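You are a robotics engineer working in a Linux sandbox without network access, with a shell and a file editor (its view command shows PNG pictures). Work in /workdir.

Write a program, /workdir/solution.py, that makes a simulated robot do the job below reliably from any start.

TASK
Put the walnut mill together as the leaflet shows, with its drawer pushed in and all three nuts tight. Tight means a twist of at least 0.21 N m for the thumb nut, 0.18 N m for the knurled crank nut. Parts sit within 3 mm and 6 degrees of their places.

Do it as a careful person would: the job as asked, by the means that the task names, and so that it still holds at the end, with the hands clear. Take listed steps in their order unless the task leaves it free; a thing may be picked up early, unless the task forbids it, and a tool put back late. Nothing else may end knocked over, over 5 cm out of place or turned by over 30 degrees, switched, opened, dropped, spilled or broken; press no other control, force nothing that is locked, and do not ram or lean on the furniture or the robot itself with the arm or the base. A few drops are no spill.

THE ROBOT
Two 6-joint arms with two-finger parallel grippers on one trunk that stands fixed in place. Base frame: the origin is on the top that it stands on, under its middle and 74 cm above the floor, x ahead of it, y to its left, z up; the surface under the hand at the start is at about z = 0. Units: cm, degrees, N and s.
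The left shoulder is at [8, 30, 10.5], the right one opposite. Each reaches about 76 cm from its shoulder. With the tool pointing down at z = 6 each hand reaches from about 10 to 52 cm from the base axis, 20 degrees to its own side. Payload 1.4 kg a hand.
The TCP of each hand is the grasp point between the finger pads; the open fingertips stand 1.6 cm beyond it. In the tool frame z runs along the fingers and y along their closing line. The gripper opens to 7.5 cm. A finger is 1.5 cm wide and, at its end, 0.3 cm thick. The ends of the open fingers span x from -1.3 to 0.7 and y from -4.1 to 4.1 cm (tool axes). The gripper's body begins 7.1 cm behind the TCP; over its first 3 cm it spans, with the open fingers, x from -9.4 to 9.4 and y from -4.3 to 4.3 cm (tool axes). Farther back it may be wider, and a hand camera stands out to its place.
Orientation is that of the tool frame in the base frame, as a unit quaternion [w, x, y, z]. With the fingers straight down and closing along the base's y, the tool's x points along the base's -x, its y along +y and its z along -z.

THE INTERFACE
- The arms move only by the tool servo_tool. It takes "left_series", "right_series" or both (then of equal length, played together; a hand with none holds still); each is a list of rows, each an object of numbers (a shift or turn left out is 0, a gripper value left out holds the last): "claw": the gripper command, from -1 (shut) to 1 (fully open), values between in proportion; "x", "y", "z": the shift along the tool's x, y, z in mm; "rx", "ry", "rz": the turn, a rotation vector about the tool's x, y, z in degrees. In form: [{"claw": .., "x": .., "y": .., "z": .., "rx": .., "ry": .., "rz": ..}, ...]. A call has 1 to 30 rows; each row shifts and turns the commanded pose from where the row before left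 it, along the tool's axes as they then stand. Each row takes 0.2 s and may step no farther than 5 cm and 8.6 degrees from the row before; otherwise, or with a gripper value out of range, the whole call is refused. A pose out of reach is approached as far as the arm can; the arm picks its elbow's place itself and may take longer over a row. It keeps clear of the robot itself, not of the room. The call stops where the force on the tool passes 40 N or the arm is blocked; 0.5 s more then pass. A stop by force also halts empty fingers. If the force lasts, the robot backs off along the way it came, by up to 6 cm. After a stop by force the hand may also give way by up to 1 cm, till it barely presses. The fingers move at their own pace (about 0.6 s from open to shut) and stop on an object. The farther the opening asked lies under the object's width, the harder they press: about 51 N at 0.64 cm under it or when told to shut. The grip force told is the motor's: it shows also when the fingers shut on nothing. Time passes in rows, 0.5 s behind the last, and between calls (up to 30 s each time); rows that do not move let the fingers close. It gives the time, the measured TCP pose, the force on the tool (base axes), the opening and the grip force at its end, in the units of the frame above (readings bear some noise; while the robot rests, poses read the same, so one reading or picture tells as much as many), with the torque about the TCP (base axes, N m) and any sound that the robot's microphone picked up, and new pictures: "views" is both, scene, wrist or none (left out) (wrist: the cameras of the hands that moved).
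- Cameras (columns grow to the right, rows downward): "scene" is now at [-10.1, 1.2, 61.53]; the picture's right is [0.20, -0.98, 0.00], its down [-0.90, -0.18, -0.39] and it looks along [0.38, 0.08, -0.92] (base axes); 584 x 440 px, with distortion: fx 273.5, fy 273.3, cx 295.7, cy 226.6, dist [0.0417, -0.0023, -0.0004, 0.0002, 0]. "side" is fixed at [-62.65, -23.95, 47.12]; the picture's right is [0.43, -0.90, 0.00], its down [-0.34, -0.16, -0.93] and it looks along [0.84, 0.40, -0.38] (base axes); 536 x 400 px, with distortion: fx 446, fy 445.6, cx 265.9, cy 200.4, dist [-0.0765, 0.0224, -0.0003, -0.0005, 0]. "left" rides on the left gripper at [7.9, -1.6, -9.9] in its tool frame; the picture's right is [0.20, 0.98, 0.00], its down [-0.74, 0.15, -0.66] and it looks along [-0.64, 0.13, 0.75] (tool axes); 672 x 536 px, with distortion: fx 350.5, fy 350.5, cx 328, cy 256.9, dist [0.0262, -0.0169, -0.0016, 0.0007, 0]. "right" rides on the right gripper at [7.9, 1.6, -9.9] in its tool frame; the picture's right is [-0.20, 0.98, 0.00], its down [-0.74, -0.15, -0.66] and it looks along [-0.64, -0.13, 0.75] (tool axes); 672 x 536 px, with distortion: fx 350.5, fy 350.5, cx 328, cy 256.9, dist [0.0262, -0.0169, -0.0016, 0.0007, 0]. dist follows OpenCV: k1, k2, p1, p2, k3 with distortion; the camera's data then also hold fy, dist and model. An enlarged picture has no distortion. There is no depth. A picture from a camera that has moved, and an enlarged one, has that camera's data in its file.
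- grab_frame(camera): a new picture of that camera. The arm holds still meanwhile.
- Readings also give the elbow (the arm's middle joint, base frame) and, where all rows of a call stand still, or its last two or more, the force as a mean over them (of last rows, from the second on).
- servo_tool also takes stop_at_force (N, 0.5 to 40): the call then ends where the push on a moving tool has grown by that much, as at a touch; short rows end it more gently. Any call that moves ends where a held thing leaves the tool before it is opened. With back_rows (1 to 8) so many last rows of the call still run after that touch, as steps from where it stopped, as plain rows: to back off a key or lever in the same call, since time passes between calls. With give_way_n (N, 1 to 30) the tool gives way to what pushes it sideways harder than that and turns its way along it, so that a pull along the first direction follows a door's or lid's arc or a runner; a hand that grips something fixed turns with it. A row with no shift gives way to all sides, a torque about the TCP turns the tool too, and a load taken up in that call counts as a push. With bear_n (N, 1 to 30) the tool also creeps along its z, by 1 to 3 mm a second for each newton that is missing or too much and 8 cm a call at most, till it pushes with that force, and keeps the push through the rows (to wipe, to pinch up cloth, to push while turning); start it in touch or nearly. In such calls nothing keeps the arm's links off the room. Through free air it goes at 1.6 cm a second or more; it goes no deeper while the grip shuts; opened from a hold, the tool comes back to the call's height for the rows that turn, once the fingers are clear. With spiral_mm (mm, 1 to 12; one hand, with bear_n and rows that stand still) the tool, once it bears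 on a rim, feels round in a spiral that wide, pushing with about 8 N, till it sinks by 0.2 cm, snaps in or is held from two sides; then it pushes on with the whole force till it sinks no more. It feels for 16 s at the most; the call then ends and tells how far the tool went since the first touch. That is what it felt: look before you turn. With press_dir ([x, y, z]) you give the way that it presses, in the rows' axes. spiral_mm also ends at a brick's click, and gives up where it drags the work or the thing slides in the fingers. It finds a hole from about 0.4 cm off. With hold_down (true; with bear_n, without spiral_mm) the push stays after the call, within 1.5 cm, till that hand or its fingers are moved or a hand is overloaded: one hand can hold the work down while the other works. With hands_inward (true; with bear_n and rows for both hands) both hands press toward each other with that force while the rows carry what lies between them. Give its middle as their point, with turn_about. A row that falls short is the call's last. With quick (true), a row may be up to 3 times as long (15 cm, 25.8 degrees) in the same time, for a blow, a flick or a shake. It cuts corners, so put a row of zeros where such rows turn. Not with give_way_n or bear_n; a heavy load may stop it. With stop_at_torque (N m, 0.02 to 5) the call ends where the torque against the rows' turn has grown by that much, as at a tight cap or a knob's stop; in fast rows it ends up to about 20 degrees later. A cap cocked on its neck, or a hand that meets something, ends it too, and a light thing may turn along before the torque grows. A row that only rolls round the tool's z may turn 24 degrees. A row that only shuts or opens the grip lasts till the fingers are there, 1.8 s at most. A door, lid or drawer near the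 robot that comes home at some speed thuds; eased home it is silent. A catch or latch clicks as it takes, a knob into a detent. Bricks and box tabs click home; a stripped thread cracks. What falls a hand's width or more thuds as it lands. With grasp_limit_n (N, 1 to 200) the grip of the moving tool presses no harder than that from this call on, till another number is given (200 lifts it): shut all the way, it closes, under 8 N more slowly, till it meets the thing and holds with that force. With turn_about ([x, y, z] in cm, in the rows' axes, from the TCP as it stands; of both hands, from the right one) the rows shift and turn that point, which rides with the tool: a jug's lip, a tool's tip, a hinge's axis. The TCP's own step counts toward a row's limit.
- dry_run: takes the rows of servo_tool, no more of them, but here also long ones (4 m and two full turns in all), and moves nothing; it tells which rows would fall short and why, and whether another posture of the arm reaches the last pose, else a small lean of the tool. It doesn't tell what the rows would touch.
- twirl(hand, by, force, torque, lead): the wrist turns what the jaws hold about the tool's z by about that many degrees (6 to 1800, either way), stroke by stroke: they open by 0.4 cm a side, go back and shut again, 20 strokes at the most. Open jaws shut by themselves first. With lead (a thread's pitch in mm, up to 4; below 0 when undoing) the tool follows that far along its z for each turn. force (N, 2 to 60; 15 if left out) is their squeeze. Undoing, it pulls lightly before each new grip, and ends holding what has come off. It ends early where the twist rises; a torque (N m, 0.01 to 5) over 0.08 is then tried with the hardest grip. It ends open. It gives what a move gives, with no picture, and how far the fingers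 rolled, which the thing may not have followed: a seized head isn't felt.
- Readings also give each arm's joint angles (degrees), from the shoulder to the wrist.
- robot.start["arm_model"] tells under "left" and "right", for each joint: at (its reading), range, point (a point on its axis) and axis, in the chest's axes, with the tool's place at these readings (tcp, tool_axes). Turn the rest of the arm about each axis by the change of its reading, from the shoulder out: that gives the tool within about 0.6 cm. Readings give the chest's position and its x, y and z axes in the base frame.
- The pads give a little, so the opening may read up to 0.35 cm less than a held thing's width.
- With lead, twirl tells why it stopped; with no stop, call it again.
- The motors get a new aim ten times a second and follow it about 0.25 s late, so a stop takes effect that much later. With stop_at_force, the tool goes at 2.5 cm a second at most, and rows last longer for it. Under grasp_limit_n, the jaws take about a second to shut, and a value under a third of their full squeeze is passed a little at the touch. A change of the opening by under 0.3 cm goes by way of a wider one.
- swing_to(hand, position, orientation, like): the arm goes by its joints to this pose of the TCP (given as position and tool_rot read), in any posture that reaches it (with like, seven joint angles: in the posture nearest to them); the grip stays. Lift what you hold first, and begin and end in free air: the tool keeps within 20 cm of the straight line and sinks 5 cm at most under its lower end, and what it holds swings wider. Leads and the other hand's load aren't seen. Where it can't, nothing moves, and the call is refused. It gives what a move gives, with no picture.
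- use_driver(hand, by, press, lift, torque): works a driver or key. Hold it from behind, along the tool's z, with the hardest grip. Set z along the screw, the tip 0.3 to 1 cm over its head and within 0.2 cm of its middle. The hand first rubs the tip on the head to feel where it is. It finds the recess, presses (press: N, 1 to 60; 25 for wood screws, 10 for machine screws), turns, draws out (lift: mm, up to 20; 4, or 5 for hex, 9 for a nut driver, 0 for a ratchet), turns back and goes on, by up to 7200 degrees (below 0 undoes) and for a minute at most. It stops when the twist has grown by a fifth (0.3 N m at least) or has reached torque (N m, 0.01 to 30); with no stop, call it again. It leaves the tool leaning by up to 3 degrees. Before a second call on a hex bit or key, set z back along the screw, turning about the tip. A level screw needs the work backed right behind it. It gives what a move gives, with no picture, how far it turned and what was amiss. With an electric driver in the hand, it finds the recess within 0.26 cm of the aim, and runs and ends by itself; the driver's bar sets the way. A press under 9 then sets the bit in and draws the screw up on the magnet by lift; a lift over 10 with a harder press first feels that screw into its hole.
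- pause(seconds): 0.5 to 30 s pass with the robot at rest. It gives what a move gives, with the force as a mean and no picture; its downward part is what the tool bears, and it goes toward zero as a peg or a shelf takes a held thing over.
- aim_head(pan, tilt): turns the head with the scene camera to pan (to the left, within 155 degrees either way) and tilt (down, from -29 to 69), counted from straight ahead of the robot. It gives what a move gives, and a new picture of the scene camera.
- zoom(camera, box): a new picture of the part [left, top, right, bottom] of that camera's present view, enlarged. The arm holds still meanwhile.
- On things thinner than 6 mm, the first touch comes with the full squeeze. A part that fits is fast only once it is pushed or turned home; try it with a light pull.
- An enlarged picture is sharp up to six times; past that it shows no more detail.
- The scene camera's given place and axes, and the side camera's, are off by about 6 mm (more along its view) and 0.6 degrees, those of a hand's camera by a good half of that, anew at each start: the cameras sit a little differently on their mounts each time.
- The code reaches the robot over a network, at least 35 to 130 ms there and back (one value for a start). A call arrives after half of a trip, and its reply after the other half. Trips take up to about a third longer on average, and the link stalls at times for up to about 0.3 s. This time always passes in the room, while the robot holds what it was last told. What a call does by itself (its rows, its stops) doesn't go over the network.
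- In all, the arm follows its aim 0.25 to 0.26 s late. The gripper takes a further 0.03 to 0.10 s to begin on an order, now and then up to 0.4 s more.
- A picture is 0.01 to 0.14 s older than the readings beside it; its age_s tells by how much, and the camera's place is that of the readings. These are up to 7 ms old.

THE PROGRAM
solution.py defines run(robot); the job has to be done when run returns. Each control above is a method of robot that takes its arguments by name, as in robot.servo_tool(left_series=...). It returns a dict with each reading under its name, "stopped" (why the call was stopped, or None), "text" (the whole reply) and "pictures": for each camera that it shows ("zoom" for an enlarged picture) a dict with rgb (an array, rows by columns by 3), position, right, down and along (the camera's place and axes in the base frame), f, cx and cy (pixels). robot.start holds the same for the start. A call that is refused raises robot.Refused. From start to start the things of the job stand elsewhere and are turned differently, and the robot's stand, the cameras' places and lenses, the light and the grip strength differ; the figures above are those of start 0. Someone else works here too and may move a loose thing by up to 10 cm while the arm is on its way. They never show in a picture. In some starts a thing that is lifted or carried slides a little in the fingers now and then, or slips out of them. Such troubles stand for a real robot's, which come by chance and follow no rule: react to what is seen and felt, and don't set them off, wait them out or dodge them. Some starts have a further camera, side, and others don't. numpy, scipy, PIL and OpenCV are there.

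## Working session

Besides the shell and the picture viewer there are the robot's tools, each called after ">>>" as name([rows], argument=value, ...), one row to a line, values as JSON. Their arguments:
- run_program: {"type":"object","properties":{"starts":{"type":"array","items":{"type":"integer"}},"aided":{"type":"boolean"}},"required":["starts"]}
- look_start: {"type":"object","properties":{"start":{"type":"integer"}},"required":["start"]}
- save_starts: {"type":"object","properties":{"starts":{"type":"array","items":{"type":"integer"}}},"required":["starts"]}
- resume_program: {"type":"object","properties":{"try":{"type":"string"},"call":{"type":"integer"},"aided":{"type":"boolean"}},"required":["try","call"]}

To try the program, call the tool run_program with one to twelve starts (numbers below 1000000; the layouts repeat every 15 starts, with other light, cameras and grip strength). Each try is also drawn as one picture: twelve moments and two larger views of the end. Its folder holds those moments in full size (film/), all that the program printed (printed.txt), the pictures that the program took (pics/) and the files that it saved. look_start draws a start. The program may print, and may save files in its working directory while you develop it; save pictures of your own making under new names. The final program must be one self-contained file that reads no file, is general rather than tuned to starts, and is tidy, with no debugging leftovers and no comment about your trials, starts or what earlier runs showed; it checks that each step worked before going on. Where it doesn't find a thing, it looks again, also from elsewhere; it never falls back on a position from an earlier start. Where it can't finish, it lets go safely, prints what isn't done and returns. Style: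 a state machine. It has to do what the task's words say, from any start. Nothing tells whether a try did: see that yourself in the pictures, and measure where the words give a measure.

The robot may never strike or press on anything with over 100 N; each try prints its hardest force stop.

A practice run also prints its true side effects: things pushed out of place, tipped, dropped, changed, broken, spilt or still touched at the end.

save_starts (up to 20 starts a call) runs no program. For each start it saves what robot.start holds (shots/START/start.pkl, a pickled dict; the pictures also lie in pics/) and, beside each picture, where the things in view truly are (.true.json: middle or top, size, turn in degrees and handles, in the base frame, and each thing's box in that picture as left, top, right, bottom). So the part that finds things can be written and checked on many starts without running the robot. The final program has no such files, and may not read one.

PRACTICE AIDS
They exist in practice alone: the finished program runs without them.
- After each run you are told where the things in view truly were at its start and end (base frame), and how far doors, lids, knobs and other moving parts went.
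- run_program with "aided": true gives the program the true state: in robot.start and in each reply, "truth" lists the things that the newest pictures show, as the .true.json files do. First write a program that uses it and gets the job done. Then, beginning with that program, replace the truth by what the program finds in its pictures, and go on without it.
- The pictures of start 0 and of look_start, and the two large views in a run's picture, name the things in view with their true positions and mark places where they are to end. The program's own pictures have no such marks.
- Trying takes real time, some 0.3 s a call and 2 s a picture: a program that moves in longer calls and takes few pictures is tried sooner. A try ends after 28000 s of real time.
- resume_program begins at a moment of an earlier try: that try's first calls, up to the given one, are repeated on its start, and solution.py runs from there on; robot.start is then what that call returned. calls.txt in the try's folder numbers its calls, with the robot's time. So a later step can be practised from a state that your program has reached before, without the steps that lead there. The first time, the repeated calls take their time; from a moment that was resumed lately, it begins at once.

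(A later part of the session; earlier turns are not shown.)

```bash
cd /workdir; cat src/s40_arm.py
```

```text
# ----------------------------------------------------------------------------
# The robot: its cameras, and its arms with their rough shapes.
# ----------------------------------------------------------------------------

FULL_OPENING, LONGEST_ROW = 7.5, vec(4.95, 8.55)
JOINT_STIFFNESS = vec(140, 140, 140, 17.5, 17.5, 17.5)  # N cm for each degree
PAD = vec(-0.25, 0, 1.05)
# A finger's sections: z, its x at the straight and the sloping edge, its y at the inner and the outer face.
FINGER_SECTIONS = np.array([(-6.3, 0.43, -7.5, 0.43, 2.97), (-0.96, 0.46, -3.09, 0.07, 0.75), (1.6, 0.46, -0.7, 0, 0.28)])


def finger_shape(sign):
    rims = [[(x0, sign * y0, z), (x1, sign * y0, z), (x1, sign * y1, z), (x0, sign * y1, z)]
            for z, x0, x1, y0, y1 in FINGER_SECTIONS]
    return Shape(Prism(*rims[:2]), Prism(*rims[1:]), vague=[box(9, 9, (-9, -4.6)), box((-9, -4.5), 9, 9)])


def finger_balls():
    """Points on both shut fingers, each with the room it should keep: x, y, z, radius, side."""
    out = []
    for z, count in ((1.6, 3), (0.9, 3), (0.1, 4), (-0.96, 4), (-2.1, 5), (-3.4, 5), (-4.8, 5), (-6.3, 5)):
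        x0, x1, y0, y1 = (np.interp(z, FINGER_SECTIONS[:, 0], column) for column in FINGER_SECTIONS.T[1:])
        out += [(x, sign * y, z, 0.09 * (1.6 - z) + 0.09 * max(-1 - z, 0), sign)
                for x in np.linspace(x0, x1, count) for y in (y0, y1) for sign in (1, -1)]
    return np.array(out)


def ball_rows(*rows):
    """Spheres in rows of (link, first centre, last centre, radius, count): x, y, z, radius, link."""
    return np.array([(*centre, radius, link) for link, first, last, radius, count in rows
                     for centre in np.linspace(first, last, count)])


def arm_balls(side):
    lens = vec(8.6, -1.7 if side == "left" else 1.7, -10.8)
    return ball_rows(
        (0, (0, 0, -7.5), (1.5, 0, 0.5), 4.9, 3), (1, (0, 0, 5), (0, 0, 18), 3.9, 5),
        (1, (0, 0, 22), (0, 0, 26.4), 5.2, 2), (2, (0.5, 0, 5), (5, 0, 5.5), 5.4, 2), (2, (10, 0, 6), (19, 0, 6), 3.3, 4),
        (3, (0, 0, 0), (0, 0, 0), 4.6, 1), (3, (3, 0, -3.5), (6.5, 0, -7.4), 3.7, 3), (4, (0, 0, 0), (3, 0, 0), 3.5, 2),
        (5, (0, 0, -2), (0, 0, -6), 3.4, 3),
        *[(6, (x, -4.2, -8.2), (x, 4.2, -8.2), 1.6, 5) for x in (-8.3, -5.6, -2.9, -0.2)],
        (6, (-0.5, 0, -11), lens - (2.5, 0, 0), 1.2, 4), (6, lens, lens, 2.2, 1))


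FINGERS = {sign: finger_shape(sign) for sign in (1, -1)}
FINGER_BALLS = finger_balls()
ARM_BALLS = {side: arm_balls(side) for side in SIDES}
POLE_BALLS = ball_rows((0, (0, 0, 1), (0, 0, 4), 5.6, 2), (0, (0, 0, 8.5), (0, 0, 8.5), 4.2, 1),
                       (0, (0, 0, 11), (-17, 0, 53), 2.3, 17))
MOUNTS = Shape(*[box(3.8, 10.2, (0, 0.5), at=shift(*root[:2])) for root in ROOT.values()],
               *[rod(4.0, 0, 14, at=shift(*root[:2])) for root in ROOT.values()])
MOUNT_ROOM = (4.1, 10.1, 7.1)  # Nothing fits over an arm's mounting plate up to this height.


def ball_centres(side, q):
    """The arm's spheres in one or many postures."""
    balls = ARM_BALLS[side]
    return np.concatenate([apply(frame, balls[balls[:, 4] == k, :3]) for k, frame in enumerate(links(side, q))], -2)


def camera_pose(shot):
    u, _, v = np.linalg.svd(np.array([shot["right"], shot["down"], shot["along"]], float).T)
    return pose(u @ v, shot["position"])


class Camera(Frame):
    def __init__(self, robot, name, mount, local):
        super().__init__(mount, local)
        self.robot, self.name = robot, name
        self.view = self.develop(robot.start["pictures"][name])

    def develop(self, shot):
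        rgb, centre = np.asarray(shot["rgb"]), (shot["cx"], shot["cy"])
        if "dist" not in shot:
            return Picture(rgb, shot["f"], centre, self)
        lens, ideal = (np.array([[shot["f"], 0, centre[0]], [0, f, centre[1]], [0, 0, 1]]) for f in (shot["fy"], shot["f"]))
        rgb, filled = (cv2.undistort(image, lens, np.array(shot["dist"], float), None, ideal)
                       for image in (rgb, np.full(rgb.shape[:2], 255, np.uint8)))
        picture = Picture(rgb, shot["f"], centre, self)
        picture.masked = cv2.dilate((filled < 255).astype(np.uint8), np.ones((9, 9), np.uint8))
        return picture

    def whole(self):
        return self.develop(self.robot.grab_frame(camera=self.name)["pictures"][self.name])

    def enlarged(self, low, high):
        part = [int(v) for v in (*np.maximum(low, 0), *np.minimum(high, self.view.size))]
        return self.develop(self.robot.zoom(camera=self.name, box=part)["pictures"]["zoom"])

    def panorama(self):
        """The whole view at three times its size, pieced together from enlarged pictures."""
        whole = self.whole()
        out = Picture(cv2.resize(whole.rgb, None, fx=3, fy=3), 3 * whole.focal, 3 * whole.centre + 1, self)
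        out.masked = cv2.resize(whole.masked, None, fx=3, fy=3)
        for cell in np.array(list(product(range(3), repeat=2))):
            tile = self.enlarged(whole.size * cell / 3 - 3, whole.size * (cell + 1) / 3 + 3)
            scale = out.focal / tile.focal
            warp = np.c_[scale * np.eye(2), out.centre - scale * tile.centre]
            rgb = cv2.warpAffine(tile.rgb, warp, out.size, flags=cv2.INTER_CUBIC, borderMode=cv2.BORDER_REPLICATE)
            inside = cv2.warpAffine(1 - tile.masked, warp, out.size, flags=cv2.INTER_NEAREST) > 0
            gain = np.median((out.rgb[inside] + 1.0) / (rgb[inside] + 1.0), 0)
            out.rgb[inside], out.masked[inside] = np.minimum(rgb[inside] * gain, 255), 0
        return out

    def close_up(self, point, radius):
        """An enlarged picture of a ball around a point, or the whole view if that is as good."""
        pixel, depth = self.view.project(point)
        size = self.view.size
        half = size * max(radius * self.view.focal / depth / size[1], 1 / 12)
        if half[0] > 0.42 * size[0]:
            return self.whole()
        middle = np.clip(pixel, half, size - half)
        return self.enlarged(middle - half, middle + half)


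class Arm:
    """One arm. Its poses are true ones, but for told, the motors' last order, and aim, the reading that it should give."""

    def __init__(self, robot, side, base):
        self.robot, self.side = robot, side
        self.aim = self.told = read_tool(robot.start, side)
        self.hand = Hand(side, base, self.aim)
        self.camera = Camera(robot, side, self.hand, inverse(self.aim) @ camera_pose(robot.start["pictures"][side]))
        self.camera.loosen((0.2, 0.2, 0.4), 0.25)
        self.fingers = {sign: Body(shape, self.hand) for sign, shape in FINGERS.items()}
        self.bulk = Body(None, base)
        self.held = None
        self.note(robot.start)

    def note(self, reply):
        self.reply = reply
        self.hand.read(read_tool(reply, self.side))
        self.width = reply[self.side + "_gripper_width"]
        for sign, finger in self.fingers.items():
            finger.local = shift(y=sign * self.width / 2)
        self.bulk.shape = Balls(ball_centres(self.side, self.posture), ARM_BALLS[self.side][:, 3])

    @property
    def posture(self):
        return solve(self.side, self.hand.world)

    @property
    def pad(self):
        return apply(self.hand.world, PAD)

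    @property
    def gripping(self):
        """Whether fingers that were told to shut have something between them."""
        return self.width > 0.1

    @property
    def lag(self):
        """How far the pads stay off their aim; contact shows in it, as the joints are soft."""
        return apply(self.hand.reading, PAD) - apply(self.aim, PAD)

    @property
    def twist(self):
        """The torque against a clockwise turn about the vertical through the pads, with the joints' friction in it."""
        lever = (self.hand.place - self.pad) / 100
        return (self.reply[self.side + "_torque"] + np.cross(lever, self.reply[self.side + "_ft_force"]))[2]

    def order_for(self, aim):
        return within_reach(self.side, pose(aim @ inverse(self.aim) @ self.told, (aim + self.told - self.aim)[:3, 3]))

    def pushing(self, tool, point, force):
        """The pose to aim for so that the soft joints, held at a tool pose, put a force on a point."""
        q = solve(self.side, tool)
        wrench = np.r_[np.degrees(force), np.cross(point - tool[:3, 3], force)]
        return forward(self.side, q + wrench @ jacobian(self.side, q) / JOINT_STIFFNESS)

    def send(self, aims, openings=(), **options):
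        """Goes to each aim in turn, with the opening of the same number. Tells whether it went through."""
        orders, rows = [self.told, *map(self.order_for, aims)], []
        longest = LONGEST_ROW * (3 if options.get("quick") else 1)
        for a, b, opening in zip(orders, orders[1:], [*openings, *[None] * len(aims)]):
            count = 1 + int(max(gap(a, b) / longest))
            rows += [row_between(blend(a, b, k / count), blend(a, b, (k + 1) / count)) for k in range(count)]
            if opening is not None:
                rows[-1]["claw"] = float(np.clip(2 * opening / FULL_OPENING - 1, -1, 1))
        for first in range(0, len(rows), 30):
            self.note(self.robot.servo_tool(**{self.side + "_series": rows[first:first + 30]}, **options))
            if self.reply["stopped"] or "short" in self.reply["text"]:
                self.take_up_order()
                return False
        self.aim, self.told = aims[-1], orders[-1]
        return True

    def take_up_order(self):
        """After a call that ended early, makes the measured pose the ordered one, as any stop does."""
        for sign in (1, -1):
            if not self.reply["stopped"]:
                row = row_between(self.hand.reading, moved(self.hand.reading, 0.3 * sign * UP))
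                self.note(self.robot.servo_tool(**{self.side + "_series": [row] * 2}, stop_at_force=0.5))
        self.aim = self.told = self.hand.reading

    def aims_along(self, poses, step=4.0):
        aims = [self.aim]
        for goal in map(self.hand.reading_for, poses):
            start = aims[-1]
            distance, angle = gap(start, goal)
            count = max(1, math.ceil(max(distance / step, angle / 8.0)))
            aims += [blend(start, goal, (k + 1) / count) for k in range(count)]
        return aims[1:]

    def press(self, *poses, step=0.25, **options):
        """Moves through poses where the hand or its load may touch something."""
        return self.send(self.aims_along(poses, step), **options)

    def move(self, *poses, step=1.5, within=1.1, **options):
        """Moves through poses in free air and eases out. Tells whether it arrived."""
        aims = self.aims_along(poses, step)
        before = aims[-2] if len(aims) > 1 else self.aim
        if gap(before, aims[-1])[0] > 0.4:
            aims[-1:-1] = [blend(before, aims[-1], share) for share in (0.6, 0.9)]
        arrived, most = self.send(aims, **options), within + 0.8 * bool(self.held)
        if arrived and norm(self.lag) > 0.5 * most:
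            self.send([self.aim] * 3)
        if not arrived or norm(self.lag) > most:
            return False
        self.aim = self.hand.reading
        return True

    def relax(self, opening=None):
        """Stops pushing, then sets the fingers."""
        self.send([blend(self.aim, self.hand.reading, share) for share in (1 / 3, 2 / 3, 1, 1)], [None] * 3 + [opening])

    def open(self, opening):
        self.send([self.aim], [opening])

    def shut(self, force=200):
        self.send([self.aim] * 2, [0.0], grasp_limit_n=force)
```

```bash
cd /workdir; cat src/s50_plan.py
```

```text
# ----------------------------------------------------------------------------
# Planning: clearances, ways through the air, and which hand holds a part how.
# ----------------------------------------------------------------------------

GRID_LOW, GRID_CELLS = vec(-30, -85, 0), (131, 171, 50)
GROUND = np.moveaxis(np.indices((*GRID_CELLS[:2], 1)), 0, -1)[:, :, 0] + GRID_LOW
STAND_OFF, PUSH_GAP, KNOB_OPENING = 6.0, 0.7, 4.6
SPARE_OPENINGS = (2.6, 1.5, 0.9)
RELAY_COST = 5.0
LANE_ROOM, SLIDING_RADIUS, MILL_SIDE = 0.8, 9.0, ((6.2, 5.0), (6.8, 9.55))


def cheapest(plans):
    return min((plan for plan in plans if plan and np.isfinite(plan.cost)), key=lambda plan: plan.cost, default=None)


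def strain(side, q):
    """How poor postures are; infinite where the arm folds onto itself or is stretched right out."""
    cost = 2 * np.maximum(1 - joint_room(side, q) / 20, 0) ** 2 + (q[..., 4] / 70) ** 4 + 0.3 * (q[..., 5] / 100) ** 2
    folded = np.linalg.norm(links(side, q)[4][..., :2, 3] - ROOT[side][:2], axis=-1) < 7
    cost += np.maximum(-q[..., 1] / 25 - 1, 0) ** 2 + np.maximum((62 - q[..., 2]) / 13, 0) ** 2
    return np.where(folded | (q[..., 2] < 28), np.inf, cost)


def way_out(tools):
    """The direction in which open fingers leave what they held: between backward and upward."""
    y, z = tools[..., :3, 1], tools[..., :3, 2]
    way = 0.9 * (UP - y * y[..., 2:]) - z
    return way / np.linalg.norm(way, axis=-1, keepdims=True)


def coming_and_going(tools, opening):
    return [(moved(tools, back * way_out(tools)), opening, 0.2 * back) for back in (0, 1.5, 3.5, STAND_OFF)]


def off_segment(points, a, b):
    a, ray = a[..., None, :], (b - a)[..., None, :]
    share = np.clip(((points - a) * ray).sum(-1, keepdims=True) / (ray ** 2).sum(-1, keepdims=True), 0, 1)
    return np.linalg.norm(points - a - share * ray, axis=-1)


def arm_bulk(side, q, width):
    """Spheres around a whole arm, with a margin around the links that swing."""
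    fingers, balls = apply(forward(side, q), [(-2.5, 0, -4.5), (-0.7, 0, -0.3)]), ARM_BALLS[side]
    return Balls(np.vstack([ball_centres(side, q), fingers]),
                 np.r_[balls[:, 3] + np.where(balls[:, 4], 1.5, 0.3), 3.8 + width / 2, 1.6 + width / 2])


class Room:
    """All that an arm must keep clear of."""

    def __init__(self, arms, parts):
        self.arms, self.parts, self.slack = arms, parts, 0.0
        self.rest = {side: vec(0, -35, 100, 55, 0, 0) for side in SIDES}
        self.failures = {side: np.zeros((0, 6)) for side in SIDES}
        self.set_clutter(np.zeros(GRID_CELLS[:2]))

    def shun(self, arm):
        """Notes that something went wrong in an arm's present posture, so that later plans differ."""
        self.failures[arm.side] = np.vstack([self.failures[arm.side], arm.posture])

    def set_clutter(self, heights):
        grid = np.moveaxis(np.indices(GRID_CELLS, np.float32), 0, -1) + GRID_LOW.astype(np.float32)
        solid = grid[..., 2] < heights[..., None]
        for ball in POLE_BALLS:
            near = tuple(slice(max(int(c) - 7, 0), int(c) + 8) for c in ball[:3] - GRID_LOW)
            solid[near] |= np.linalg.norm(grid[near] - ball[:3], axis=-1) < ball[3]
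        for root in ROOT.values():
            solid |= (abs(grid - np.float32(root * (1, 1, 0))) < MOUNT_ROOM).all(-1)
        self.heights = heights
        self.clutter = np.float32(ndimage.distance_transform_edt(~solid) - ndimage.distance_transform_cdt(solid) - 0.3)

    def choose_rests(self):
        """Finds each arm a high posture in which it is out of the way, and clear of the walls."""
        for side, outward in zip(SIDES, (1, -1)):
            postures = np.array(list(product(outward * np.arange(-40.0, 26, 5), (-35, -20), [100], (45, 60), [0], [0])))
            room = self.clearance(self.arms[side], postures, FULL_OPENING).min(1)
            self.rest[side] = postures[np.argmax(postures @ (outward, -1, 0, -0.3, 0, 0) + 15 * np.minimum(room, 4))]

    def distance(self, points, ignore=()):
        """From the clutter and the parts that no hand holds."""
        near = ndimage.map_coordinates(self.clutter, (points - GRID_LOW).T, order=1, mode="nearest")
        for part in self.parts:
            if part.found and part not in ignore and not isinstance(part.parent, Hand):
                close = np.flatnonzero(cdist(points, [part.middle])[:, 0] < part.shape.radius + 7)
                near[close] = np.minimum(near[close], part.distance(points[close]))
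        return near

    def other_arm(self, arm, resting):
        other = self.arms[SIDES[1 - SIDES.index(arm.side)]]
        return arm_bulk(other.side, self.rest[other.side] if resting else other.posture, other.width)

    def clearance(self, arm, q, opening, ignore=(), load=None, other=None):
        """For many postures, the room left to the fingertips, the rest of the fingers, the arm, and the load."""
        frames = links(arm.side, q)
        tools = frames[-1]
        spread = np.multiply.outer(np.broadcast_to(opening, len(q)) / 2, FINGER_BALLS[:, 4])
        fingers = apply(tools, FINGER_BALLS[:, :3]) + spread[..., None] * tools[:, None, :3, 1]
        balls = ARM_BALLS[arm.side][5:]
        load = np.zeros((0, 3)) if load is None else load
        points = np.concatenate([fingers, ball_centres(arm.side, q)[:, 5:], apply(tools, load)], 1)
        radii = np.r_[FINGER_BALLS[:, 3], balls[:, 3] + 0.5, np.zeros(len(load))]
        group = np.r_[FINGER_BALLS[:, 2] < 0, np.full(len(balls), 2), np.full(len(load), 3)]
        flat = points.reshape(-1, 3)
        other = other or self.other_arm(arm, resting=True)
        near = np.minimum(self.distance(flat, ignore), other.distance(flat)).reshape(len(q), -1)
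        shoulder, elbow = frames[1][:, :3, 3], frames[2][:, :3, 3]
        own = np.minimum(off_segment(points, shoulder * (1, 1, 0), shoulder) - 5.4, off_segment(points, shoulder, elbow) - 4.5)
        own[:, len(FINGER_BALLS) + np.flatnonzero(balls[:, 4] < 4)] = np.inf
        near = np.minimum(np.minimum(near, own), points[..., 2]) - radii
        return np.stack([near[:, group == k].min(1, initial=9.0) for k in range(4)], 1)

    def with_least_slack(self, plan):
        """What a planning function gives with the usual margins or, failing that, with narrower ones."""
        for self.slack in (0.0, 0.4):
            result = plan()
            if result:
                break
        self.slack = 0.0
        return result

    def cost(self, arm, stages, cost=0.0, ignore=(), other=None):
        """How poor each of many sequences is; a stage is (tool poses, openings, room wanted)."""
        count, slack, misreading = len(stages[0][0]), self.slack, arm.hand.misreading
        cost = cost + np.zeros(count)
        postures, worst = np.zeros((len(stages), count, 6)), np.zeros((2, count))
        alive = np.flatnonzero(np.isfinite(cost))
        for q, (tools, _, wanted) in zip(postures, stages):
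            q[alive] = solve(arm.side, tools[alive])
            alive = alive[joint_room(arm.side, q[alive] + misreading) > 5 - 10 * slack - 5 * min(np.max(wanted), 1)]
        for q in postures:
            shunned = 2.5 * np.exp(-(cdist(q[alive], self.failures[arm.side]) / 35) ** 2).sum(1)
            worst[0, alive] = np.maximum(worst[0, alive], strain(arm.side, q[alive] + misreading) + shunned)
        for q, (_, opening, wanted) in zip(postures, stages):
            alive = alive[np.isfinite(worst[:, alive]).all(0)]
            for some in np.array_split(alive, 1 + len(alive) // 200) if len(alive) else ():
                room = self.clearance(arm, q[some], np.broadcast_to(opening, count)[some], ignore, other=other) - wanted
                lack = np.maximum(-room.min(1), 0)
                crowding = np.exp(-np.maximum(room[:, :3], 0) / (0.3, 0.5, 1.2)) @ (1.0, 2.0, 2.5) + 6 * lack
                crowding[lack > slack + 0.8 * np.max(wanted)] = np.inf
                worst[1, some] = np.maximum(worst[1, some], crowding)
        total = np.full(count, np.inf)
        total[alive] = (cost + worst.sum(0))[alive]
        return total

    def viewpoint(self, arm, point, radius, rise=(10, 35), unlike=None, screens=()):
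        """A pose from which the hand's camera sees a ball around a point, at an angle to another line of sight."""
        count = 2500
        azimuth, distance = RANDOM.uniform(0, 360, count), RANDOM.uniform(22, 60, count)
        sight = shift(*point) @ rot_z(azimuth) @ rot_x(90 + RANDOM.uniform(*rise, count))
        sight = moved(sight, -distance[:, None] * sight[:, :3, 2])
        aside = rot_z(RANDOM.uniform(-100, 100, count)) @ rot_y(RANDOM.uniform(-22, 22, count)) @ rot_x(-20)
        tools = sight @ aside @ inverse(arm.camera.local)
        cost = 0.03 * distance + 0.01 * np.linalg.norm(solve(arm.side, tools) - arm.posture, axis=1)
        if unlike is not None:
            cost += 6 * (sight[:, :2, 2] @ unit(unlike[:2])) ** 4
        other = self.other_arm(arm, resting=False)
        cost = self.cost(arm, [(tools, FULL_OPENING, 5.0)], cost, other=other)
        best = [k for k in np.argsort(cost)[:80] if np.isfinite(cost[k])]
        targets = point + RANDOM.normal(size=(40, 3)) * radius / 2.5
        for k in best:
            hidden = other.blocks(targets, sight[k, :3, 3])
            for body in screens:
                back = inverse(body.world)
                hidden |= body.shape.blocks(apply(back, targets), apply(back, sight[k, :3, 3]))
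            cost[k] += 10 * hidden.mean()
        return tools[min(best, key=cost.__getitem__)] if best else None

    def route(self, arm, goal):
        """Postures from where the arm is to a goal posture, as clear as can be had; None if there are none."""
        load = apply(arm.held.local, arm.held.shape.skin) if arm.held else None
        other, start = self.other_arm(arm, resting=False), arm.posture
        weights = vec(0.6, 0.6, 0.5, 0.3, 0.25, 0.12)

        def room_at(q):
            return self.clearance(arm, q, arm.width, load=load, other=other).min(1)

        def leg_cost(a, b):
            length = norm((b - a) * weights)
            room = room_at(np.linspace(a, b, 3 + int(length / 1.2)))
            return length * (1 + 25 * np.mean(np.maximum(1 - room / 3.5, 0) ** 2)) + 1e-6 if room.min() > least else np.inf

        least = min(0.8, room_at(np.array([start, goal])).min() - 0.15)
        for count in (40, 120, 300):
            via = start + (goal - start) * np.clip(RANDOM.uniform(-0.3, 1.3, (count, 1)), 0, 1)
            via[:, 1:4] += (vec(-15, 85, 60) - via[:, 1:4]) * RANDOM.uniform(0, 1, (count, 1))
            via += RANDOM.normal(size=via.shape) * math.sqrt(count)
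            via = np.clip(via, JOINT_LOW[arm.side] + 7, JOINT_HIGH[arm.side] - 7)
            via = via[(room_at(via) > 1.5) & (strain(arm.side, via) < 3)]
            nodes = np.vstack([start, goal, via])
            costs = cdist(nodes * weights, nodes * weights) + 1e-6
            known = np.zeros(costs.shape, bool)
            for _ in range(4 * count):
                lengths, next_node = dijkstra(np.where(known, costs, 2.0 * costs) + 2, indices=1, return_predecessors=True)
                if not np.isfinite(lengths[0]):
                    break
                path = [0]
                while path[-1] != 1:
                    path.append(next_node[path[-1]])
                new = [(a, b) for a, b in zip(path, path[1:]) if not known[a, b]]
                if not new:
                    return nodes[path]
                for a, b in new:
                    costs[a, b] = costs[b, a] = leg_cost(nodes[a], nodes[b])
                    known[a, b] = known[b, a] = True
        return None


class Holds:
    """For each grasp, the best way for one arm to have it on a part that is at one of some places.

    The part must be free to make the given moves from there, and the open hand to come and go at the first of them.
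    """

    def __init__(self, room, arm, grasps, places, moves, ignore, wanted=True):
        tools, widths = grasps[:2]
        at = (places[:, None] @ tools).reshape(-1, 4, 4)
        width = np.tile(widths, len(places))
        allowed = np.where(np.tile(np.broadcast_to(wanted, len(tools)), len(places)), 0.0, np.inf)
        carried = room.cost(arm, [(move @ at, width, 0.0) for move in moves[1:]], allowed, ignore)
        costs = []
        for k, spare in enumerate(SPARE_OPENINGS):
            opening = np.minimum(width + spare, FULL_OPENING)
            costs.append(room.cost(arm, coming_and_going(moves[0] @ at, opening), 0.5 * carried + 0.5 * k ** 2, ignore))
        costs = np.reshape(costs, (-1, len(tools)))
        best = costs.argmin(0)
        self.cost, self.place = costs.min(0), places[best % len(places)]
        self.tool = self.place @ tools
        self.width = widths
        self.opening = np.minimum(widths + np.take(SPARE_OPENINGS, best // len(places)), FULL_OPENING)


class Carry:
    """One arm takes a part and brings it to its seat, or to a spot on the table where it can be taken better."""

    def __init__(self, arm, part, pick, drop, grasp, cost, moves, sway):
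        self.arm, self.part, self.cost, self.moves, self.sway = arm, part, cost, moves, sway
        self.grip = inverse(part.world) @ pick.tool[grasp]
        self.width, self.opening = pick.width[grasp], pick.opening[grasp]
        self.goal, self.release = drop.tool[grasp] @ inverse(self.grip), drop.opening[grasp]
        self.tools, self.planned = np.array([pick.tool[grasp], drop.tool[grasp]]), True

    @property
    def final(self):
        return self.sway is not None

    def renew(self, room, goals):
        """Chooses among goals for the part as it now sits in the hand. Tells whether one can be reached."""
        self.grip = inverse(self.part.local)
        grasps, places = (self.grip[None], vec(self.width)), self.part.kind.alike(goals)
        drop = room.with_least_slack(lambda: cheapest([Holds(room, self.arm, grasps, places, self.moves, ())]))
        if drop:
            self.goal, self.release = drop.place[0], drop.opening[0]
        return drop is not None

    def tool_for(self, place):
        """Where the tool must be for the held part to be at a place; a round part's turn is left as planned."""
        spin = yaw_of(self.grip @ self.part.local) if self.part.kind.round else 0.0
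        return place @ rot_z(spin) @ inverse(self.part.local)


LIFT = [shift(z=z) for z in (0.0, 2.0, 5.0)]


def free_spots(room, part, keep_clear=()):
    """Poses of a part on the open table between the arms, the roomiest first."""
    xy = np.array([(x, y, 0.5) for x in range(14, 50, 2) for y in range(-30, 31, 2)], float)
    space = room.distance(xy, [part])
    for other in room.parts:
        if other.found and other is not part:
            space = np.minimum(space, cdist(xy[:, :2], apply(other.world, other.shape.skin)[:, :2]).min(1))
    if len(keep_clear):
        space = np.minimum(space, cdist(xy[:, :2], keep_clear[:, :2]).min(1) - 3)
    reach = np.max([np.linalg.norm(xy[:, :2] - ROOT[side][:2], axis=1) for side in SIDES], 0)
    merit = np.minimum(space - part.shape.radius, 6) - 0.2 * np.maximum(reach - 42, 0) - 0.02 * abs(xy[:, 0] - 26)
    merit[space < 0.6 * part.shape.radius + 1.5] = -np.inf
    spots = []
    while len(spots) < 6 and np.isfinite(merit.max()):
        spots.append(xy[merit.argmax()])
        merit[np.linalg.norm(xy - spots[-1], axis=1) < 9] = -np.inf
    return spots


def lying_poses(room, part, spot, rests):
    """The ways in which a part fits on a spot."""
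    poses = (place for rest in rests for place in moved(part.kind.lying(rest, 30), spot * (1, 1, 0)))
    return [place for place in poses if room.distance(apply(place, part.shape.skin), [part]).min() > 1.5]


def plan_carry(room, part, seats=(), ways_in=(), lift=LIFT, keep_clear=()):
    """The first carry of the best plan that brings a part to one of some seats, or just away if there are none.

    A way in is a sway with the moves that it leads to.
    """
    kind, arms = part.kind, list(room.arms.values())
    poorness = kind.grasps[2]

    def holds_at(places, free_to, wanted=(True, True)):
        return [Holds(room, arm, kind.grasps, kind.alike(places), free_to, [part], some) for arm, some in zip(arms, wanted)]

    def consider(drops, onward, sway=None, moves=LIFT):
        total = to_take + [holds.cost for holds in drops] + onward
        k, grasp = np.unravel_index(total.argmin(), total.shape)
        if np.isfinite(total[k, grasp]):
            plans.append(Carry(arms[k], part, picks[k], drops[k], grasp, total[k, grasp], moves, sway))

    picks, plans = holds_at([part.world], lift), []
    to_take = np.array([holds.cost for holds in picks]) + poorness
    if not np.isfinite(to_take.min()):
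        return None
    to_seat, floor = np.full(to_take.shape, np.inf), to_take.min()
    for sway, moves in ways_in:
        drops = holds_at(seats, moves)
        costs = np.array([holds.cost for holds in drops])
        consider(drops, costs + poorness + 0.6 * norm(sway), sway, moves)
        if plans and cheapest(plans).cost < 7:
            return cheapest(plans)
        to_seat = np.minimum(to_seat, 2 * costs + poorness + 0.6 * norm(sway))
        floor = to_take.min() + RELAY_COST + (to_seat + poorness).min()
    if not np.isfinite(floor):
        return None
    usual = part.lies_as_usual
    wanted = (to_take < to_take.min() + 2) | (to_seat < to_seat.min() + 3) | (room.slack > 0 or not usual)
    stops = []
    for spot in free_spots(room, part, keep_clear):
        if plans and cheapest(plans).cost < floor + 3:
            break
        stops += [holds_at([place], LIFT[::2], wanted)
                  for place in lying_poses(room, part, spot, kind.rests[:1] if usual else kind.rests)]
        ease = np.array([[holds.cost for holds in stop] for stop in stops]).reshape(-1, *to_take.shape)
        in_hand, onward = to_seat, np.zeros(len(stops))
        for _ in range(3 if seats else 0):
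            onward = RELAY_COST + (ease + poorness + in_hand).min((1, 2))
            in_hand = np.minimum(to_seat, (ease + onward[:, None, None]).min(0, initial=np.inf))
        for stop, rest_cost in zip(stops, onward):
            consider(stop, rest_cost)
    return cheapest(plans)


ATTITUDES = np.array([tool_pose((0, 0, 0), azimuth, lean) @ rot_z(roll)
                      for azimuth in range(0, 360, 15) for lean in range(0, 91, 10) for roll in range(-90, 91, 30)
                      if lean or not roll])
LEVEL_ATTITUDES = ATTITUDES[abs(ATTITUDES[:, 2, 1]) < 0.01]


class Push:
    """How shut fingertips best push a part, at a point of it, through a straight stroke."""

    def __init__(self, room, part, point, stroke):
        self.cost, self.part, way = np.inf, part, unit(stroke)
        tools = ATTITUDES[ATTITUDES[:, :3, 2] @ way > -0.2] @ shift(0.12, 0, -1.4)
        fingers = apply(tools, FINGER_BALLS[:, :3])
        ahead = (fingers @ way - np.clip(np.linalg.norm(np.cross(fingers, way), axis=2) - 1, 0, 9)).max(1)
        tools = moved(tools, point - np.outer(ahead + PUSH_GAP, way))
        for arm in room.arms.values():
            costs = room.cost(arm, coming_and_going(tools, 0.0), 2 * ahead)
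            for share, stages in ((0.5, 1), (1.0, 4)):
                with part.imagined(moved(part.world, share * stroke)):
                    costs = room.cost(arm, coming_and_going(moved(tools, share * stroke), 0.0)[:stages], 0.6 * costs)
            if costs.min() < self.cost:
                first = tools[costs.argmin()]
                self.cost, self.arm, self.tools = costs.min(), arm, np.array([first, moved(first, stroke)])


def plan_nudge(room, mill, lane, movable, most):
    """A push of at most so many cm on the mill's side that takes points in front of it clear of all that is not movable."""
    options, foot = [], apply(mill.world, mill.shape.skin)
    least = min(LANE_ROOM / 2, room.distance(foot, [mill]).min() - 0.2)
    for side, along, (out, height), length in product((0, 90, 180), np.linspace(-5, 5, 5), MILL_SIDE, np.arange(0.8, most, 0.3)):
        point = apply(mill.world @ rot_z(side), (out, along, height))
        stroke, lever = -length * heading(yaw_of(mill.world) + side), (point - mill.middle) * (1, 1, 0)
        angle = math.degrees(np.cross(lever, stroke)[2] / (SLIDING_RADIUS ** 2 + lever @ lever))
        slide = moved(turned_about(rot_z(angle), point), stroke)
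        freed = room.distance(apply(slide, lane), [mill, *movable]).min()
        if freed > LANE_ROOM / 2 and room.distance(apply(slide, foot), [mill]).min() > least:
            options.append((length + 0.1 * height - 4 * min(freed, 2 * LANE_ROOM), point, stroke))
    pushes = (Push(room, mill, point, stroke) for _, point, stroke in sorted(options, key=lambda option: option[0])[:25])
    return next((push for push in pushes if np.isfinite(push.cost)), None)


class Strokes:
    """The widest sweep in which one arm can turn a nut on an upright thread: from the first azimuth down to the last."""

    PAD_HEIGHT, STEP = 1.2, 7.5

    def __init__(self, room, arm, nut, seat, other=None):
        self.arm, self.opening = arm, nut.kind.pinches[0][1] + 1.6
        self.cost, self.counterhold = np.inf, None
        azimuths = bearing(seat - ROOT[arm.side]) + self.STEP * np.arange(-13, 14)
        leans = np.arange(18, 61, 6)
        tools = np.array([self.tool(seat, azimuth, lean) for lean in leans for azimuth in azimuths])
        stages = [(moved(tools, UP * rise), self.opening, (-0.15, 0, 0, 0)) for rise in (0, 0.8)]
        costs = room.cost(arm, stages, ignore=[nut], other=other).reshape(len(leans), -1)
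        entries = room.cost(arm, coming_and_going(tools, self.opening)[1:], ignore=[nut], other=other).reshape(costs.shape)
        for lean, cost, entry in zip(leans, costs, entries):
            for low, high in zip(*np.triu_indices(len(azimuths), 4)):
                some = slice(low, high + 1)
                total = cost[some].max() + 0.3 * entry[some].min() + 60 / min(high - low, 17) + (lean / 45) ** 4
                if total < self.cost:
                    self.cost, self.lean, self.first, self.last = total, lean, azimuths[high], azimuths[low]
                    self.entry = azimuths[some][entry[some].argmin()]
                    self.tools = np.array([self.tool(seat, self.first), self.tool(seat, self.last)])

    def tool(self, nut_place, azimuth, lean=None):
        return tool_pose(nut_place + UP * self.PAD_HEIGHT, azimuth, lean or self.lean) @ shift(*-PAD)

    def arc(self, nut_place, start, end, step=7.8):
        return [self.tool(nut_place, a) for a in np.linspace(start, end, 2 + int(abs(end - start) / step))[1:]]

    @property
    def azimuth(self):
        middle = (self.first + self.last) / 2
        return middle + wrap(bearing(self.arm.hand.world[:3, 1]) - 90 - middle)


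def levelled(crank, seat):
    """The crank's pose once it is lifted level under its nut's seat."""
    return shift(*seat - 0.8 * UP) @ rot_z(bearing(crank.world[:3, 0]))


def plan_counterhold(room, crank, nut, seat):
    """The best strokes for one hand on the crank's nut while the other holds the crank level by its knob."""
    level = levelled(crank, seat)
    tools = moved(LEVEL_ATTITUDES @ shift(*-PAD), apply(level, CRANK_KNOB))
    grips, plans = inverse(level) @ tools, []
    for holder, turner in (room.arms.values(), reversed(room.arms.values())):
        costs = room.cost(holder, coming_and_going(crank.world @ grips, KNOB_OPENING), abs(grips[:, 0, 1]))
        with crank.imagined(level):
            costs = room.cost(holder, coming_and_going(tools, KNOB_OPENING), 0.5 * costs)
            away = tools[:, :3, 2] @ (unit(seat - ROOT[turner.side]) + level[:3, 0] - 2 * UP)
            for k in {(costs + weight * away).argmin() for weight in (0.5, 1.5, 4.0)}:
                if np.isfinite(costs[k]):
                    strokes = Strokes(room, turner, nut, seat, arm_bulk(holder.side, solve(holder.side, tools[k]), 2.5))
                    strokes.cost, strokes.counterhold = strokes.cost + costs[k], grips[k]
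                    plans.append(strokes)
    return cheapest(plans)
```

```bash
cd /workdir; cat src/s70_skills.py
```

```text
# ----------------------------------------------------------------------------
# Skills: looking, travelling, taking, lowering and letting go.
# ----------------------------------------------------------------------------

SEEN, CLEARLY_SEEN = 0.42, 0.7
SLIPS = ((0.02, 0.2), (0.25, 3.0), (0.6, 9.0))
HEAD_TILT, HEAD_SWEEP, NECK = 60, 40, vec(-16, 0, 0)
THREAD, QUICK_TURN = 6 * 360, 12.0
RUB_PRESSURE, RUB_FORCE = 1.2, 2.0


class Setback(Exception):
    """A step did not go as it should."""


def demand(condition, complaint):
    if not condition:
        raise Setback(complaint)


class Worker:
    def __init__(self, robot):
        self.robot = robot
        self.table = Frame()
        self.arms = {side: Arm(robot, side, self.table) for side in SIDES}
        self.head = Frame(self.table, camera_pose(robot.start["pictures"]["scene"]))
        self.scene = Camera(robot, "scene", self.head, np.eye(4)).loosen((0.6, 0.6, 1.2), 0.6)
        self.parts = [Part(kind, self.table) for kind in KINDS.values() for _ in range(1 + (kind.name == "thumb nut"))]
        self.mill = self.part("base")
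        self.room = Room(self.arms, self.parts)
        self.top, self.own_ground = ground_near([(25, 0)], 25), ground_near(list(ROOT.values()), 16)
        for arm in self.arms.values():
            self.own_ground |= ground_near(arm.bulk.shape.centres, arm.bulk.shape.radii + 4)
        self.watcher = self.gaze = None

    def part(self, name):
        return next(part for part in self.parts if part.kind.name == name)

    def partner(self, arm):
        return next(other for other in self.arms.values() if other is not arm)

    @property
    def furniture(self):
        """The parts, and what stands fixed of the robot."""
        pole = Body(Balls(POLE_BALLS[:, :3], POLE_BALLS[:, 3] - 0.4), self.table)
        return [part for part in self.parts if part.found] + [pole, Body(MOUNTS, self.table)]

    @property
    def occluders(self):
        return self.furniture + [body for arm in self.arms.values() for body in (*arm.fingers.values(), arm.bulk)]

    @property
    def missing(self):
        return [part for part in self.parts if not part.found]

    def turn_head(self, pan):
        if pan != self.gaze:
            self.head.local = camera_pose(self.robot.aim_head(pan=pan, tilt=HEAD_TILT)["pictures"]["scene"])
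            self.scene.loosen(0.03, 0.1)
            self.gaze = pan

    def face(self, point, radius):
        """Turns the head no farther from straight ahead than a ball around a point needs."""
        view = self.scene.view
        for pan in range(0, 160, HEAD_SWEEP) if point[1] > 0 else range(0, -160, -HEAD_SWEEP):
            ball = apply(turned_about(rot_z(self.gaze - pan), NECK), point + radius * ALL_ROUND)
            if view.shows(view.project(ball)[0]).all():
                break
        self.turn_head(pan)

    def in_view(self, picture, part):
        return len(Sight(picture, part, self.occluders).points) > 0.6 * len(Sight(picture, part, ()).points)

    def scan(self, picture):
        known = [body for body in self.occluders if not any(map(body.hangs_on, self.missing))]
        return Scan(picture, GROUND[self.top & (self.room.heights == 0)], known)

    def chart(self):
        """Maps the table top and the unknown things on it.

        All beyond it counts as a wall, but for where the arms started, and the side from which the leaflet is read.
        """
        votes, heights, leaflet = 0, 0, self.part("leaflet")
        for pan in (HEAD_SWEEP, -HEAD_SWEEP, 0):
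            self.turn_head(pan)
            scan = self.scan(self.scene.whole())
            votes += 2 * scan.at(scan.coloured("table"), GROUND) * scan.sees(GROUND) - scan.sees(GROUND)
            heights = np.maximum(heights, scan.clutter(20 if leaflet.found else 28))
        self.top = table_top(votes)
        free = GROUND[self.top | self.own_ground]
        free = hull_of(np.vstack([free, free - 25 * leaflet.found * leaflet.world[:3, 1]]))
        rim = ndimage.binary_dilation(self.top, iterations=4) & ~ndimage.binary_erosion(self.top, iterations=3)
        self.room.set_clutter(np.select([~free, rim | ground_near(list(ROOT.values()), 10), self.top], [np.inf, 0, heights], 10))
        self.room.choose_rests()

    def seek(self, picture):
        """Looks for the missing parts in a picture. Gives the ground cells that it shows well."""
        scan = self.scan(picture)
        for part in self.missing:
            part.found = Search(scan, part.put(self.table)).find(self.top)
        return ndimage.binary_erosion(scan.sees(GROUND + UP), iterations=2)

    def calibrate(self, arm):
        """Finds the hand camera's true place from how it sees the fingers."""
        for opening in (FULL_OPENING, 4.0):
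            arm.open(opening)
            picture = arm.camera.close_up(apply(arm.hand.world, (0, 0, -1)), 5.0)
            fit = Fit([(picture, finger) for finger in arm.fingers.values()]).search()
            fit.accept() if fit.support() > SEEN else fit.undo()

    def calibrate_head(self):
        """Finds the head camera's true place from how it sees the parts as the head turns."""
        for pan in (HEAD_SWEEP, -HEAD_SWEEP):
            self.turn_head(pan)
            pictures = [self.scene.whole()] + [self.scene.close_up(self.mill.middle, 18)] * self.mill.found
            pairs = [(picture, part) for picture in pictures for part in self.parts if part.found]
            if pairs:
                fit = Fit(pairs, self.occluders).search()
                fit.accept() if fit.support() > SEEN else fit.undo()

    def doubt(self, part, along, about):
        """Allows for a part having moved, in the ways that it can."""
        if isinstance(part.parent, Hand):
            part.loosen(along, about, part.parent.world @ shift(*PAD))
        elif part.parent is self.table and part.corners[:, 2].min() < 0.4:
            part.loosen_flat(along, about)
            if tilt_of(part.world) > 3:
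                part.loosen(along / 8, about / 4, shift(*part.middle))
        else:
            part.loosen(along, about, shift(*part.middle if part.parent is self.table else part.place))

    def pin(self, pictures, part, least=SEEN):
        """Fits one part and what hangs on it, allowing for ever wider slips. Tells whether it is there."""
        pairs = [(picture, body) for picture in pictures for body in self.parts if body.hangs_on(part)]
        corners, merits = apply(part.local, part.shape.corners), {}
        for slip in SLIPS:
            self.doubt(part, *slip)
            fit = Fit(pairs, self.occluders).search()
            moved_by = np.linalg.norm(apply(part.local, part.shape.corners) - corners, axis=1).max()
            merits[fit.undo()] = agreement(fit.sights) - 0.025 * len(merits) - min(0.08 * moved_by, 0.12)
        best = max(merits, key=merits.get)
        if best.support() < least:
            part.belief.covariance = next(iter(merits)).prior
            return False
        best.accept()
        return True

    def recognise(self, part, guesses):
        """Looks from the head for a part at some poses on the mill. Tells whether it is at one of them."""
        first, middles = part.world, np.array([apply(guess, part.shape.middle) for guess in guesses])
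        middle = middles.mean(0)
        radius = part.shape.radius + np.linalg.norm(middles - middle, axis=1).max() + 1
        self.face(middle, radius)
        picture = self.scene.close_up(middle, radius)

        def merit(guess):
            self.doubt(part.put(part.parent, guess), 0.2, 5)
            return agreement(Fit([(picture, part)], self.occluders).search(600).undo().sights)

        if self.pin([picture], part.put(part.parent, max(guesses, key=merit)), least=0.62):
            return True
        self.doubt(part.put(part.parent, first), *SLIPS[1])
        return False

    def match(self, pictures, needed, also=()):
        """Fits all that shows to pictures. Tells whether the needed parts are there, of which the last must show.

        They and some others may have moved.
        """
        crank = self.part("crank")
        movable = list(dict.fromkeys([*needed, *also] + [crank] * (crank.parent is self.mill)))
        for part in dict.fromkeys([self.mill, *movable]):
            self.doubt(part, *SLIPS[0])
        fingers = [finger for arm in self.arms.values() if arm.camera is pictures[-1].camera for finger in arm.fingers.values()]
        near = [part for part in self.parts if norm(part.middle - pictures[-1].camera.place) < 45 and part.shape is not LEAFLET]
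        bodies = [part for part in self.parts if part.found and (part in near or any(map(part.hangs_on, movable)))] + fingers
        fit = Fit([(picture, body) for picture in pictures for body in bodies], self.occluders).search()
        shown = [part for part in movable if part in needed[-1:] or len(fit.matches(part)) > 50]
        unsure = [part for part in shown if fit.support(part) < CLEARLY_SEEN - 0.1 * (part is self.mill)]
        fit.sights = [s for s in fit.sights if s.matched.mean() > SEEN and not any(map(s.body.hangs_on, unsure))]
        fit.refine((1.5,)).accept()
        if not all(self.pin(pictures, part) or part not in needed for part in unsure):
            return False
        for part in needed:
            if part.kind.marks and find_turn(pictures, part, self.occluders):
                self.pin(pictures, part)
        return True

    def see(self, arm, *needed, also=(), point=None, radius=None, wide=True):
        """Looks at the last of some parts from the head and the hands. Tells whether all are about where they should be."""
        point = needed[-1].middle if point is None else point
        radius = radius or needed[-1].shape.radius + 1.5
        self.face(point, radius)
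        pictures = [self.scene.close_up(point, radius + 2), arm.camera.close_up(point, radius)]
        if wide and pictures[-1].focal > 1.5 * arm.camera.view.focal:
            pictures.append(arm.camera.whole())
        if self.watcher not in (None, arm):
            pictures.insert(1, self.watcher.camera.close_up(point, max(radius + 1, 7.0)))
        return self.match(pictures, needed, also)

    def go_and_look(self, arm, point, radius, **how):
        """Brings a hand's camera to bear on a ball around a point, if it can get there."""
        goal = self.room.viewpoint(arm, point, radius, **how)
        if goal is None or self.room.route(arm, solve(arm.side, goal)) is None:
            return False
        self.travel(arm, goal, FULL_OPENING)
        return True

    def watch(self, helper, point, radius, **how):
        """Has an idle hand's camera join in the looks at a point of the mill."""
        if self.go_and_look(helper, point, radius, **how) and self.see(helper, self.mill, radius=14, wide=False):
            self.watcher = helper

    def inspect(self, arm, part, point, radius):
        """Looks at a part on the mill, from elsewhere if need be. Tells whether it is about where it should be."""
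        for helper in (None, arm, self.partner(arm)):
            if helper:
                self.park(self.partner(helper))
            if helper is None or self.go_and_look(helper, point, radius, rise=(15, 55), screens=[self.mill]):
                if self.see(helper or arm, self.mill, part, point=point, radius=radius + 3):
                    return True
        return False

    def travel(self, arm, goal, opening=None):
        """Goes through the air to a pose."""
        if arm is self.watcher:
            self.watcher = None
        arm.aim = arm.hand.reading
        route = self.room.route(arm, solve(arm.side, goal))
        demand(route is not None, f"the {arm.side} arm finds no clear way")
        poses = []
        for a, b in zip(route, route[1:]):
            count = math.ceil(max(abs(b - a).max() / 5, gap(forward(arm.side, a), forward(arm.side, b))[0] / 2.6)) + 1
            share = np.arange(1, count + 1) / count
            poses += list(forward(arm.side, a + np.outer(share - 0.08 * np.sin(2 * math.pi * share), b - a)))
        demand(arm.move(*poses, step=4.5, within=2.2, openings=[None] * (len(poses) // 2) + [opening]),
               f"the {arm.side} arm was stopped on its way")

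    def park(self, arm):
        if abs(arm.posture - self.room.rest[arm.side]).max() > 8:
            self.travel(arm, forward(arm.side, self.room.rest[arm.side]))

    def settle(self, arm, goal, point=PAD, within=0.1):
        """Corrects the small errors that the joints' friction leaves at a point of the tool."""
        for _ in range(5):
            if norm((apply(goal, point) - apply(arm.hand.world, point)) * (1, 1, 0.5)) < within:
                return
            arm.move(blend(arm.hand.world, goal, 0.8))

    def reach(self, arm, part, grip, opening):
        """Brings the fingers to a pose on a part."""

        def before(back):
            return moved(part.world @ grip, back * way_out(part.world @ grip))

        self.travel(arm, before(STAND_OFF), opening)
        for back, radius in ((1.8, 6.0), (0.0, 4.0)):
            first = part.world
            demand(self.see(arm, part, radius=max(radius, part.shape.radius + 1), wide=back > 0),
                   f"the {part.kind.name} is not where it was")
            if part.kind.round:
                grip = rot_z(yaw_of(inverse(part.world) @ first)) @ grip
            demand(gap(before(0), arm.hand.world)[1] < 15, f"the {part.kind.name} has been turned")
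            demand(arm.move(before(back + 0.4 * STAND_OFF * (back > 0)), before(back)),
                   f"the fingers met something beside the {part.kind.name}")
        self.settle(arm, before(0))

    def grasp(self, arm, part, width):
        arm.shut()
        demand(-0.45 < arm.width - width < 0.35, f"the fingers missed the {part.kind.name}")
        arm.held = part.put(arm.hand)
        self.doubt(part, 0.12, 1.5)

    def let_go(self, arm, opening, parent=None):
        """Opens the fingers and draws them away."""
        if arm.held:
            arm.held.put(parent or self.table)
            arm.held = None
        arm.relax(opening)
        tool = arm.hand.world
        arm.aim = arm.hand.reading
        arm.move(moved(tool, way_out(tool)), moved(tool, STAND_OFF * way_out(tool)))

    def rub(self, arm, tool, way, wiggle):
        """Rests the held part lightly on a rim and urges it round ever harder, turning it to and fro."""
        pivot, axes = apply(tool, arm.held.local[:3, 3]), aligning(UP, way)
        arm.press(*[arm.pushing(turned_about(rot_z(wiggle * math.sin(12 * share ** 2)), pivot) @ tool, pivot,
                                axes @ heading(1200 * share) * RUB_FORCE * share - RUB_PRESSURE * way)
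                    for share in np.sqrt(np.arange(1, 27) / 26)], step=0.9)

    def regrip(self, strokes, nut, place, force):
        """Opens the fingers, goes back to where a stroke begins and shuts them on the nut."""
        arm = strokes.arm
        back = [arm.hand.reading_for(tool) for tool in strokes.arc(place, strokes.azimuth, strokes.first, QUICK_TURN)]
        free = arm.send([arm.hand.reading] * 2 + back + back[-1:], [None, strokes.opening], quick=True)
        demand(free and norm(arm.lag) < 1.5, f"the fingers met something at the {nut.kind.name}")
        if norm(arm.lag) > 0.3:
            arm.aim = arm.hand.reading
            self.settle(arm, strokes.tool(place, strokes.first), within=0.2)
        arm.shut(force)
        demand(abs(arm.width - nut.kind.pinches[0][1]) < 0.5, f"the fingers missed the {nut.kind.name}")

    def run_down(self, strokes, nut, seat, length):
        """Turns a nut down a thread of some length, stroke by stroke, until it is all but on its seat or goes no farther."""
        arm, stops = strokes.arm, 0
        while nut.turned < THREAD - 80 and stops < 4:
            place = seat + UP * length * (1 - nut.turned / THREAD)
            self.regrip(strokes, nut, place, 30)
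            first, last = strokes.azimuth, max(strokes.last, strokes.first - (THREAD - 50 - nut.turned))
            ahead = strokes.arc(place - 0.2 * UP, strokes.first, last, QUICK_TURN)
            free = arm.send([arm.hand.reading_for(tool) for tool in ahead], quick=True, stop_at_torque=0.45)
            stops = 0 if free else stops + 1
            nut.turned += first - strokes.azimuth

    def tighten(self, strokes, nut, seat, twist):
        """Turns a nut on in small steps. Tells whether the twist rose by so much over what it took before, and stayed."""
        arm, felt = strokes.arm, []
        while len(felt) < 130:
            self.regrip(strokes, nut, seat, 200)
            for azimuth in np.arange(strokes.first - 5, strokes.last - 1, -5):
                arm.press(strokes.tool(seat, azimuth + 2.5), strokes.tool(seat, azimuth))
                felt.append(arm.twist)
                dragging = np.clip(np.median([0] + felt[-30:-9]), 0.12, 0.25)
                if len(felt) > 4 and np.median(felt[-5:]) > dragging + twist:
                    return True
                demand(norm(arm.lag) < 2.0, f"the mill gives way under the {nut.kind.name}")
        return False

    def shove(self, arm, tool, stroke):
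        """Pushes what stands before a tool pose through a stroke, no harder than it takes."""
        way, gone, force = unit(stroke), 0.0, 0.0
        while gone < norm(stroke) + PUSH_GAP and force < 18:
            ahead = moved(tool, (gone + 0.3) * way)
            arm.press(arm.pushing(ahead, apply(ahead, PAD), force * way))
            before, gone = gone, (arm.pad - apply(tool, PAD)) @ way
            force += 1.0 * (gone < before + 0.1)
        arm.relax()
```

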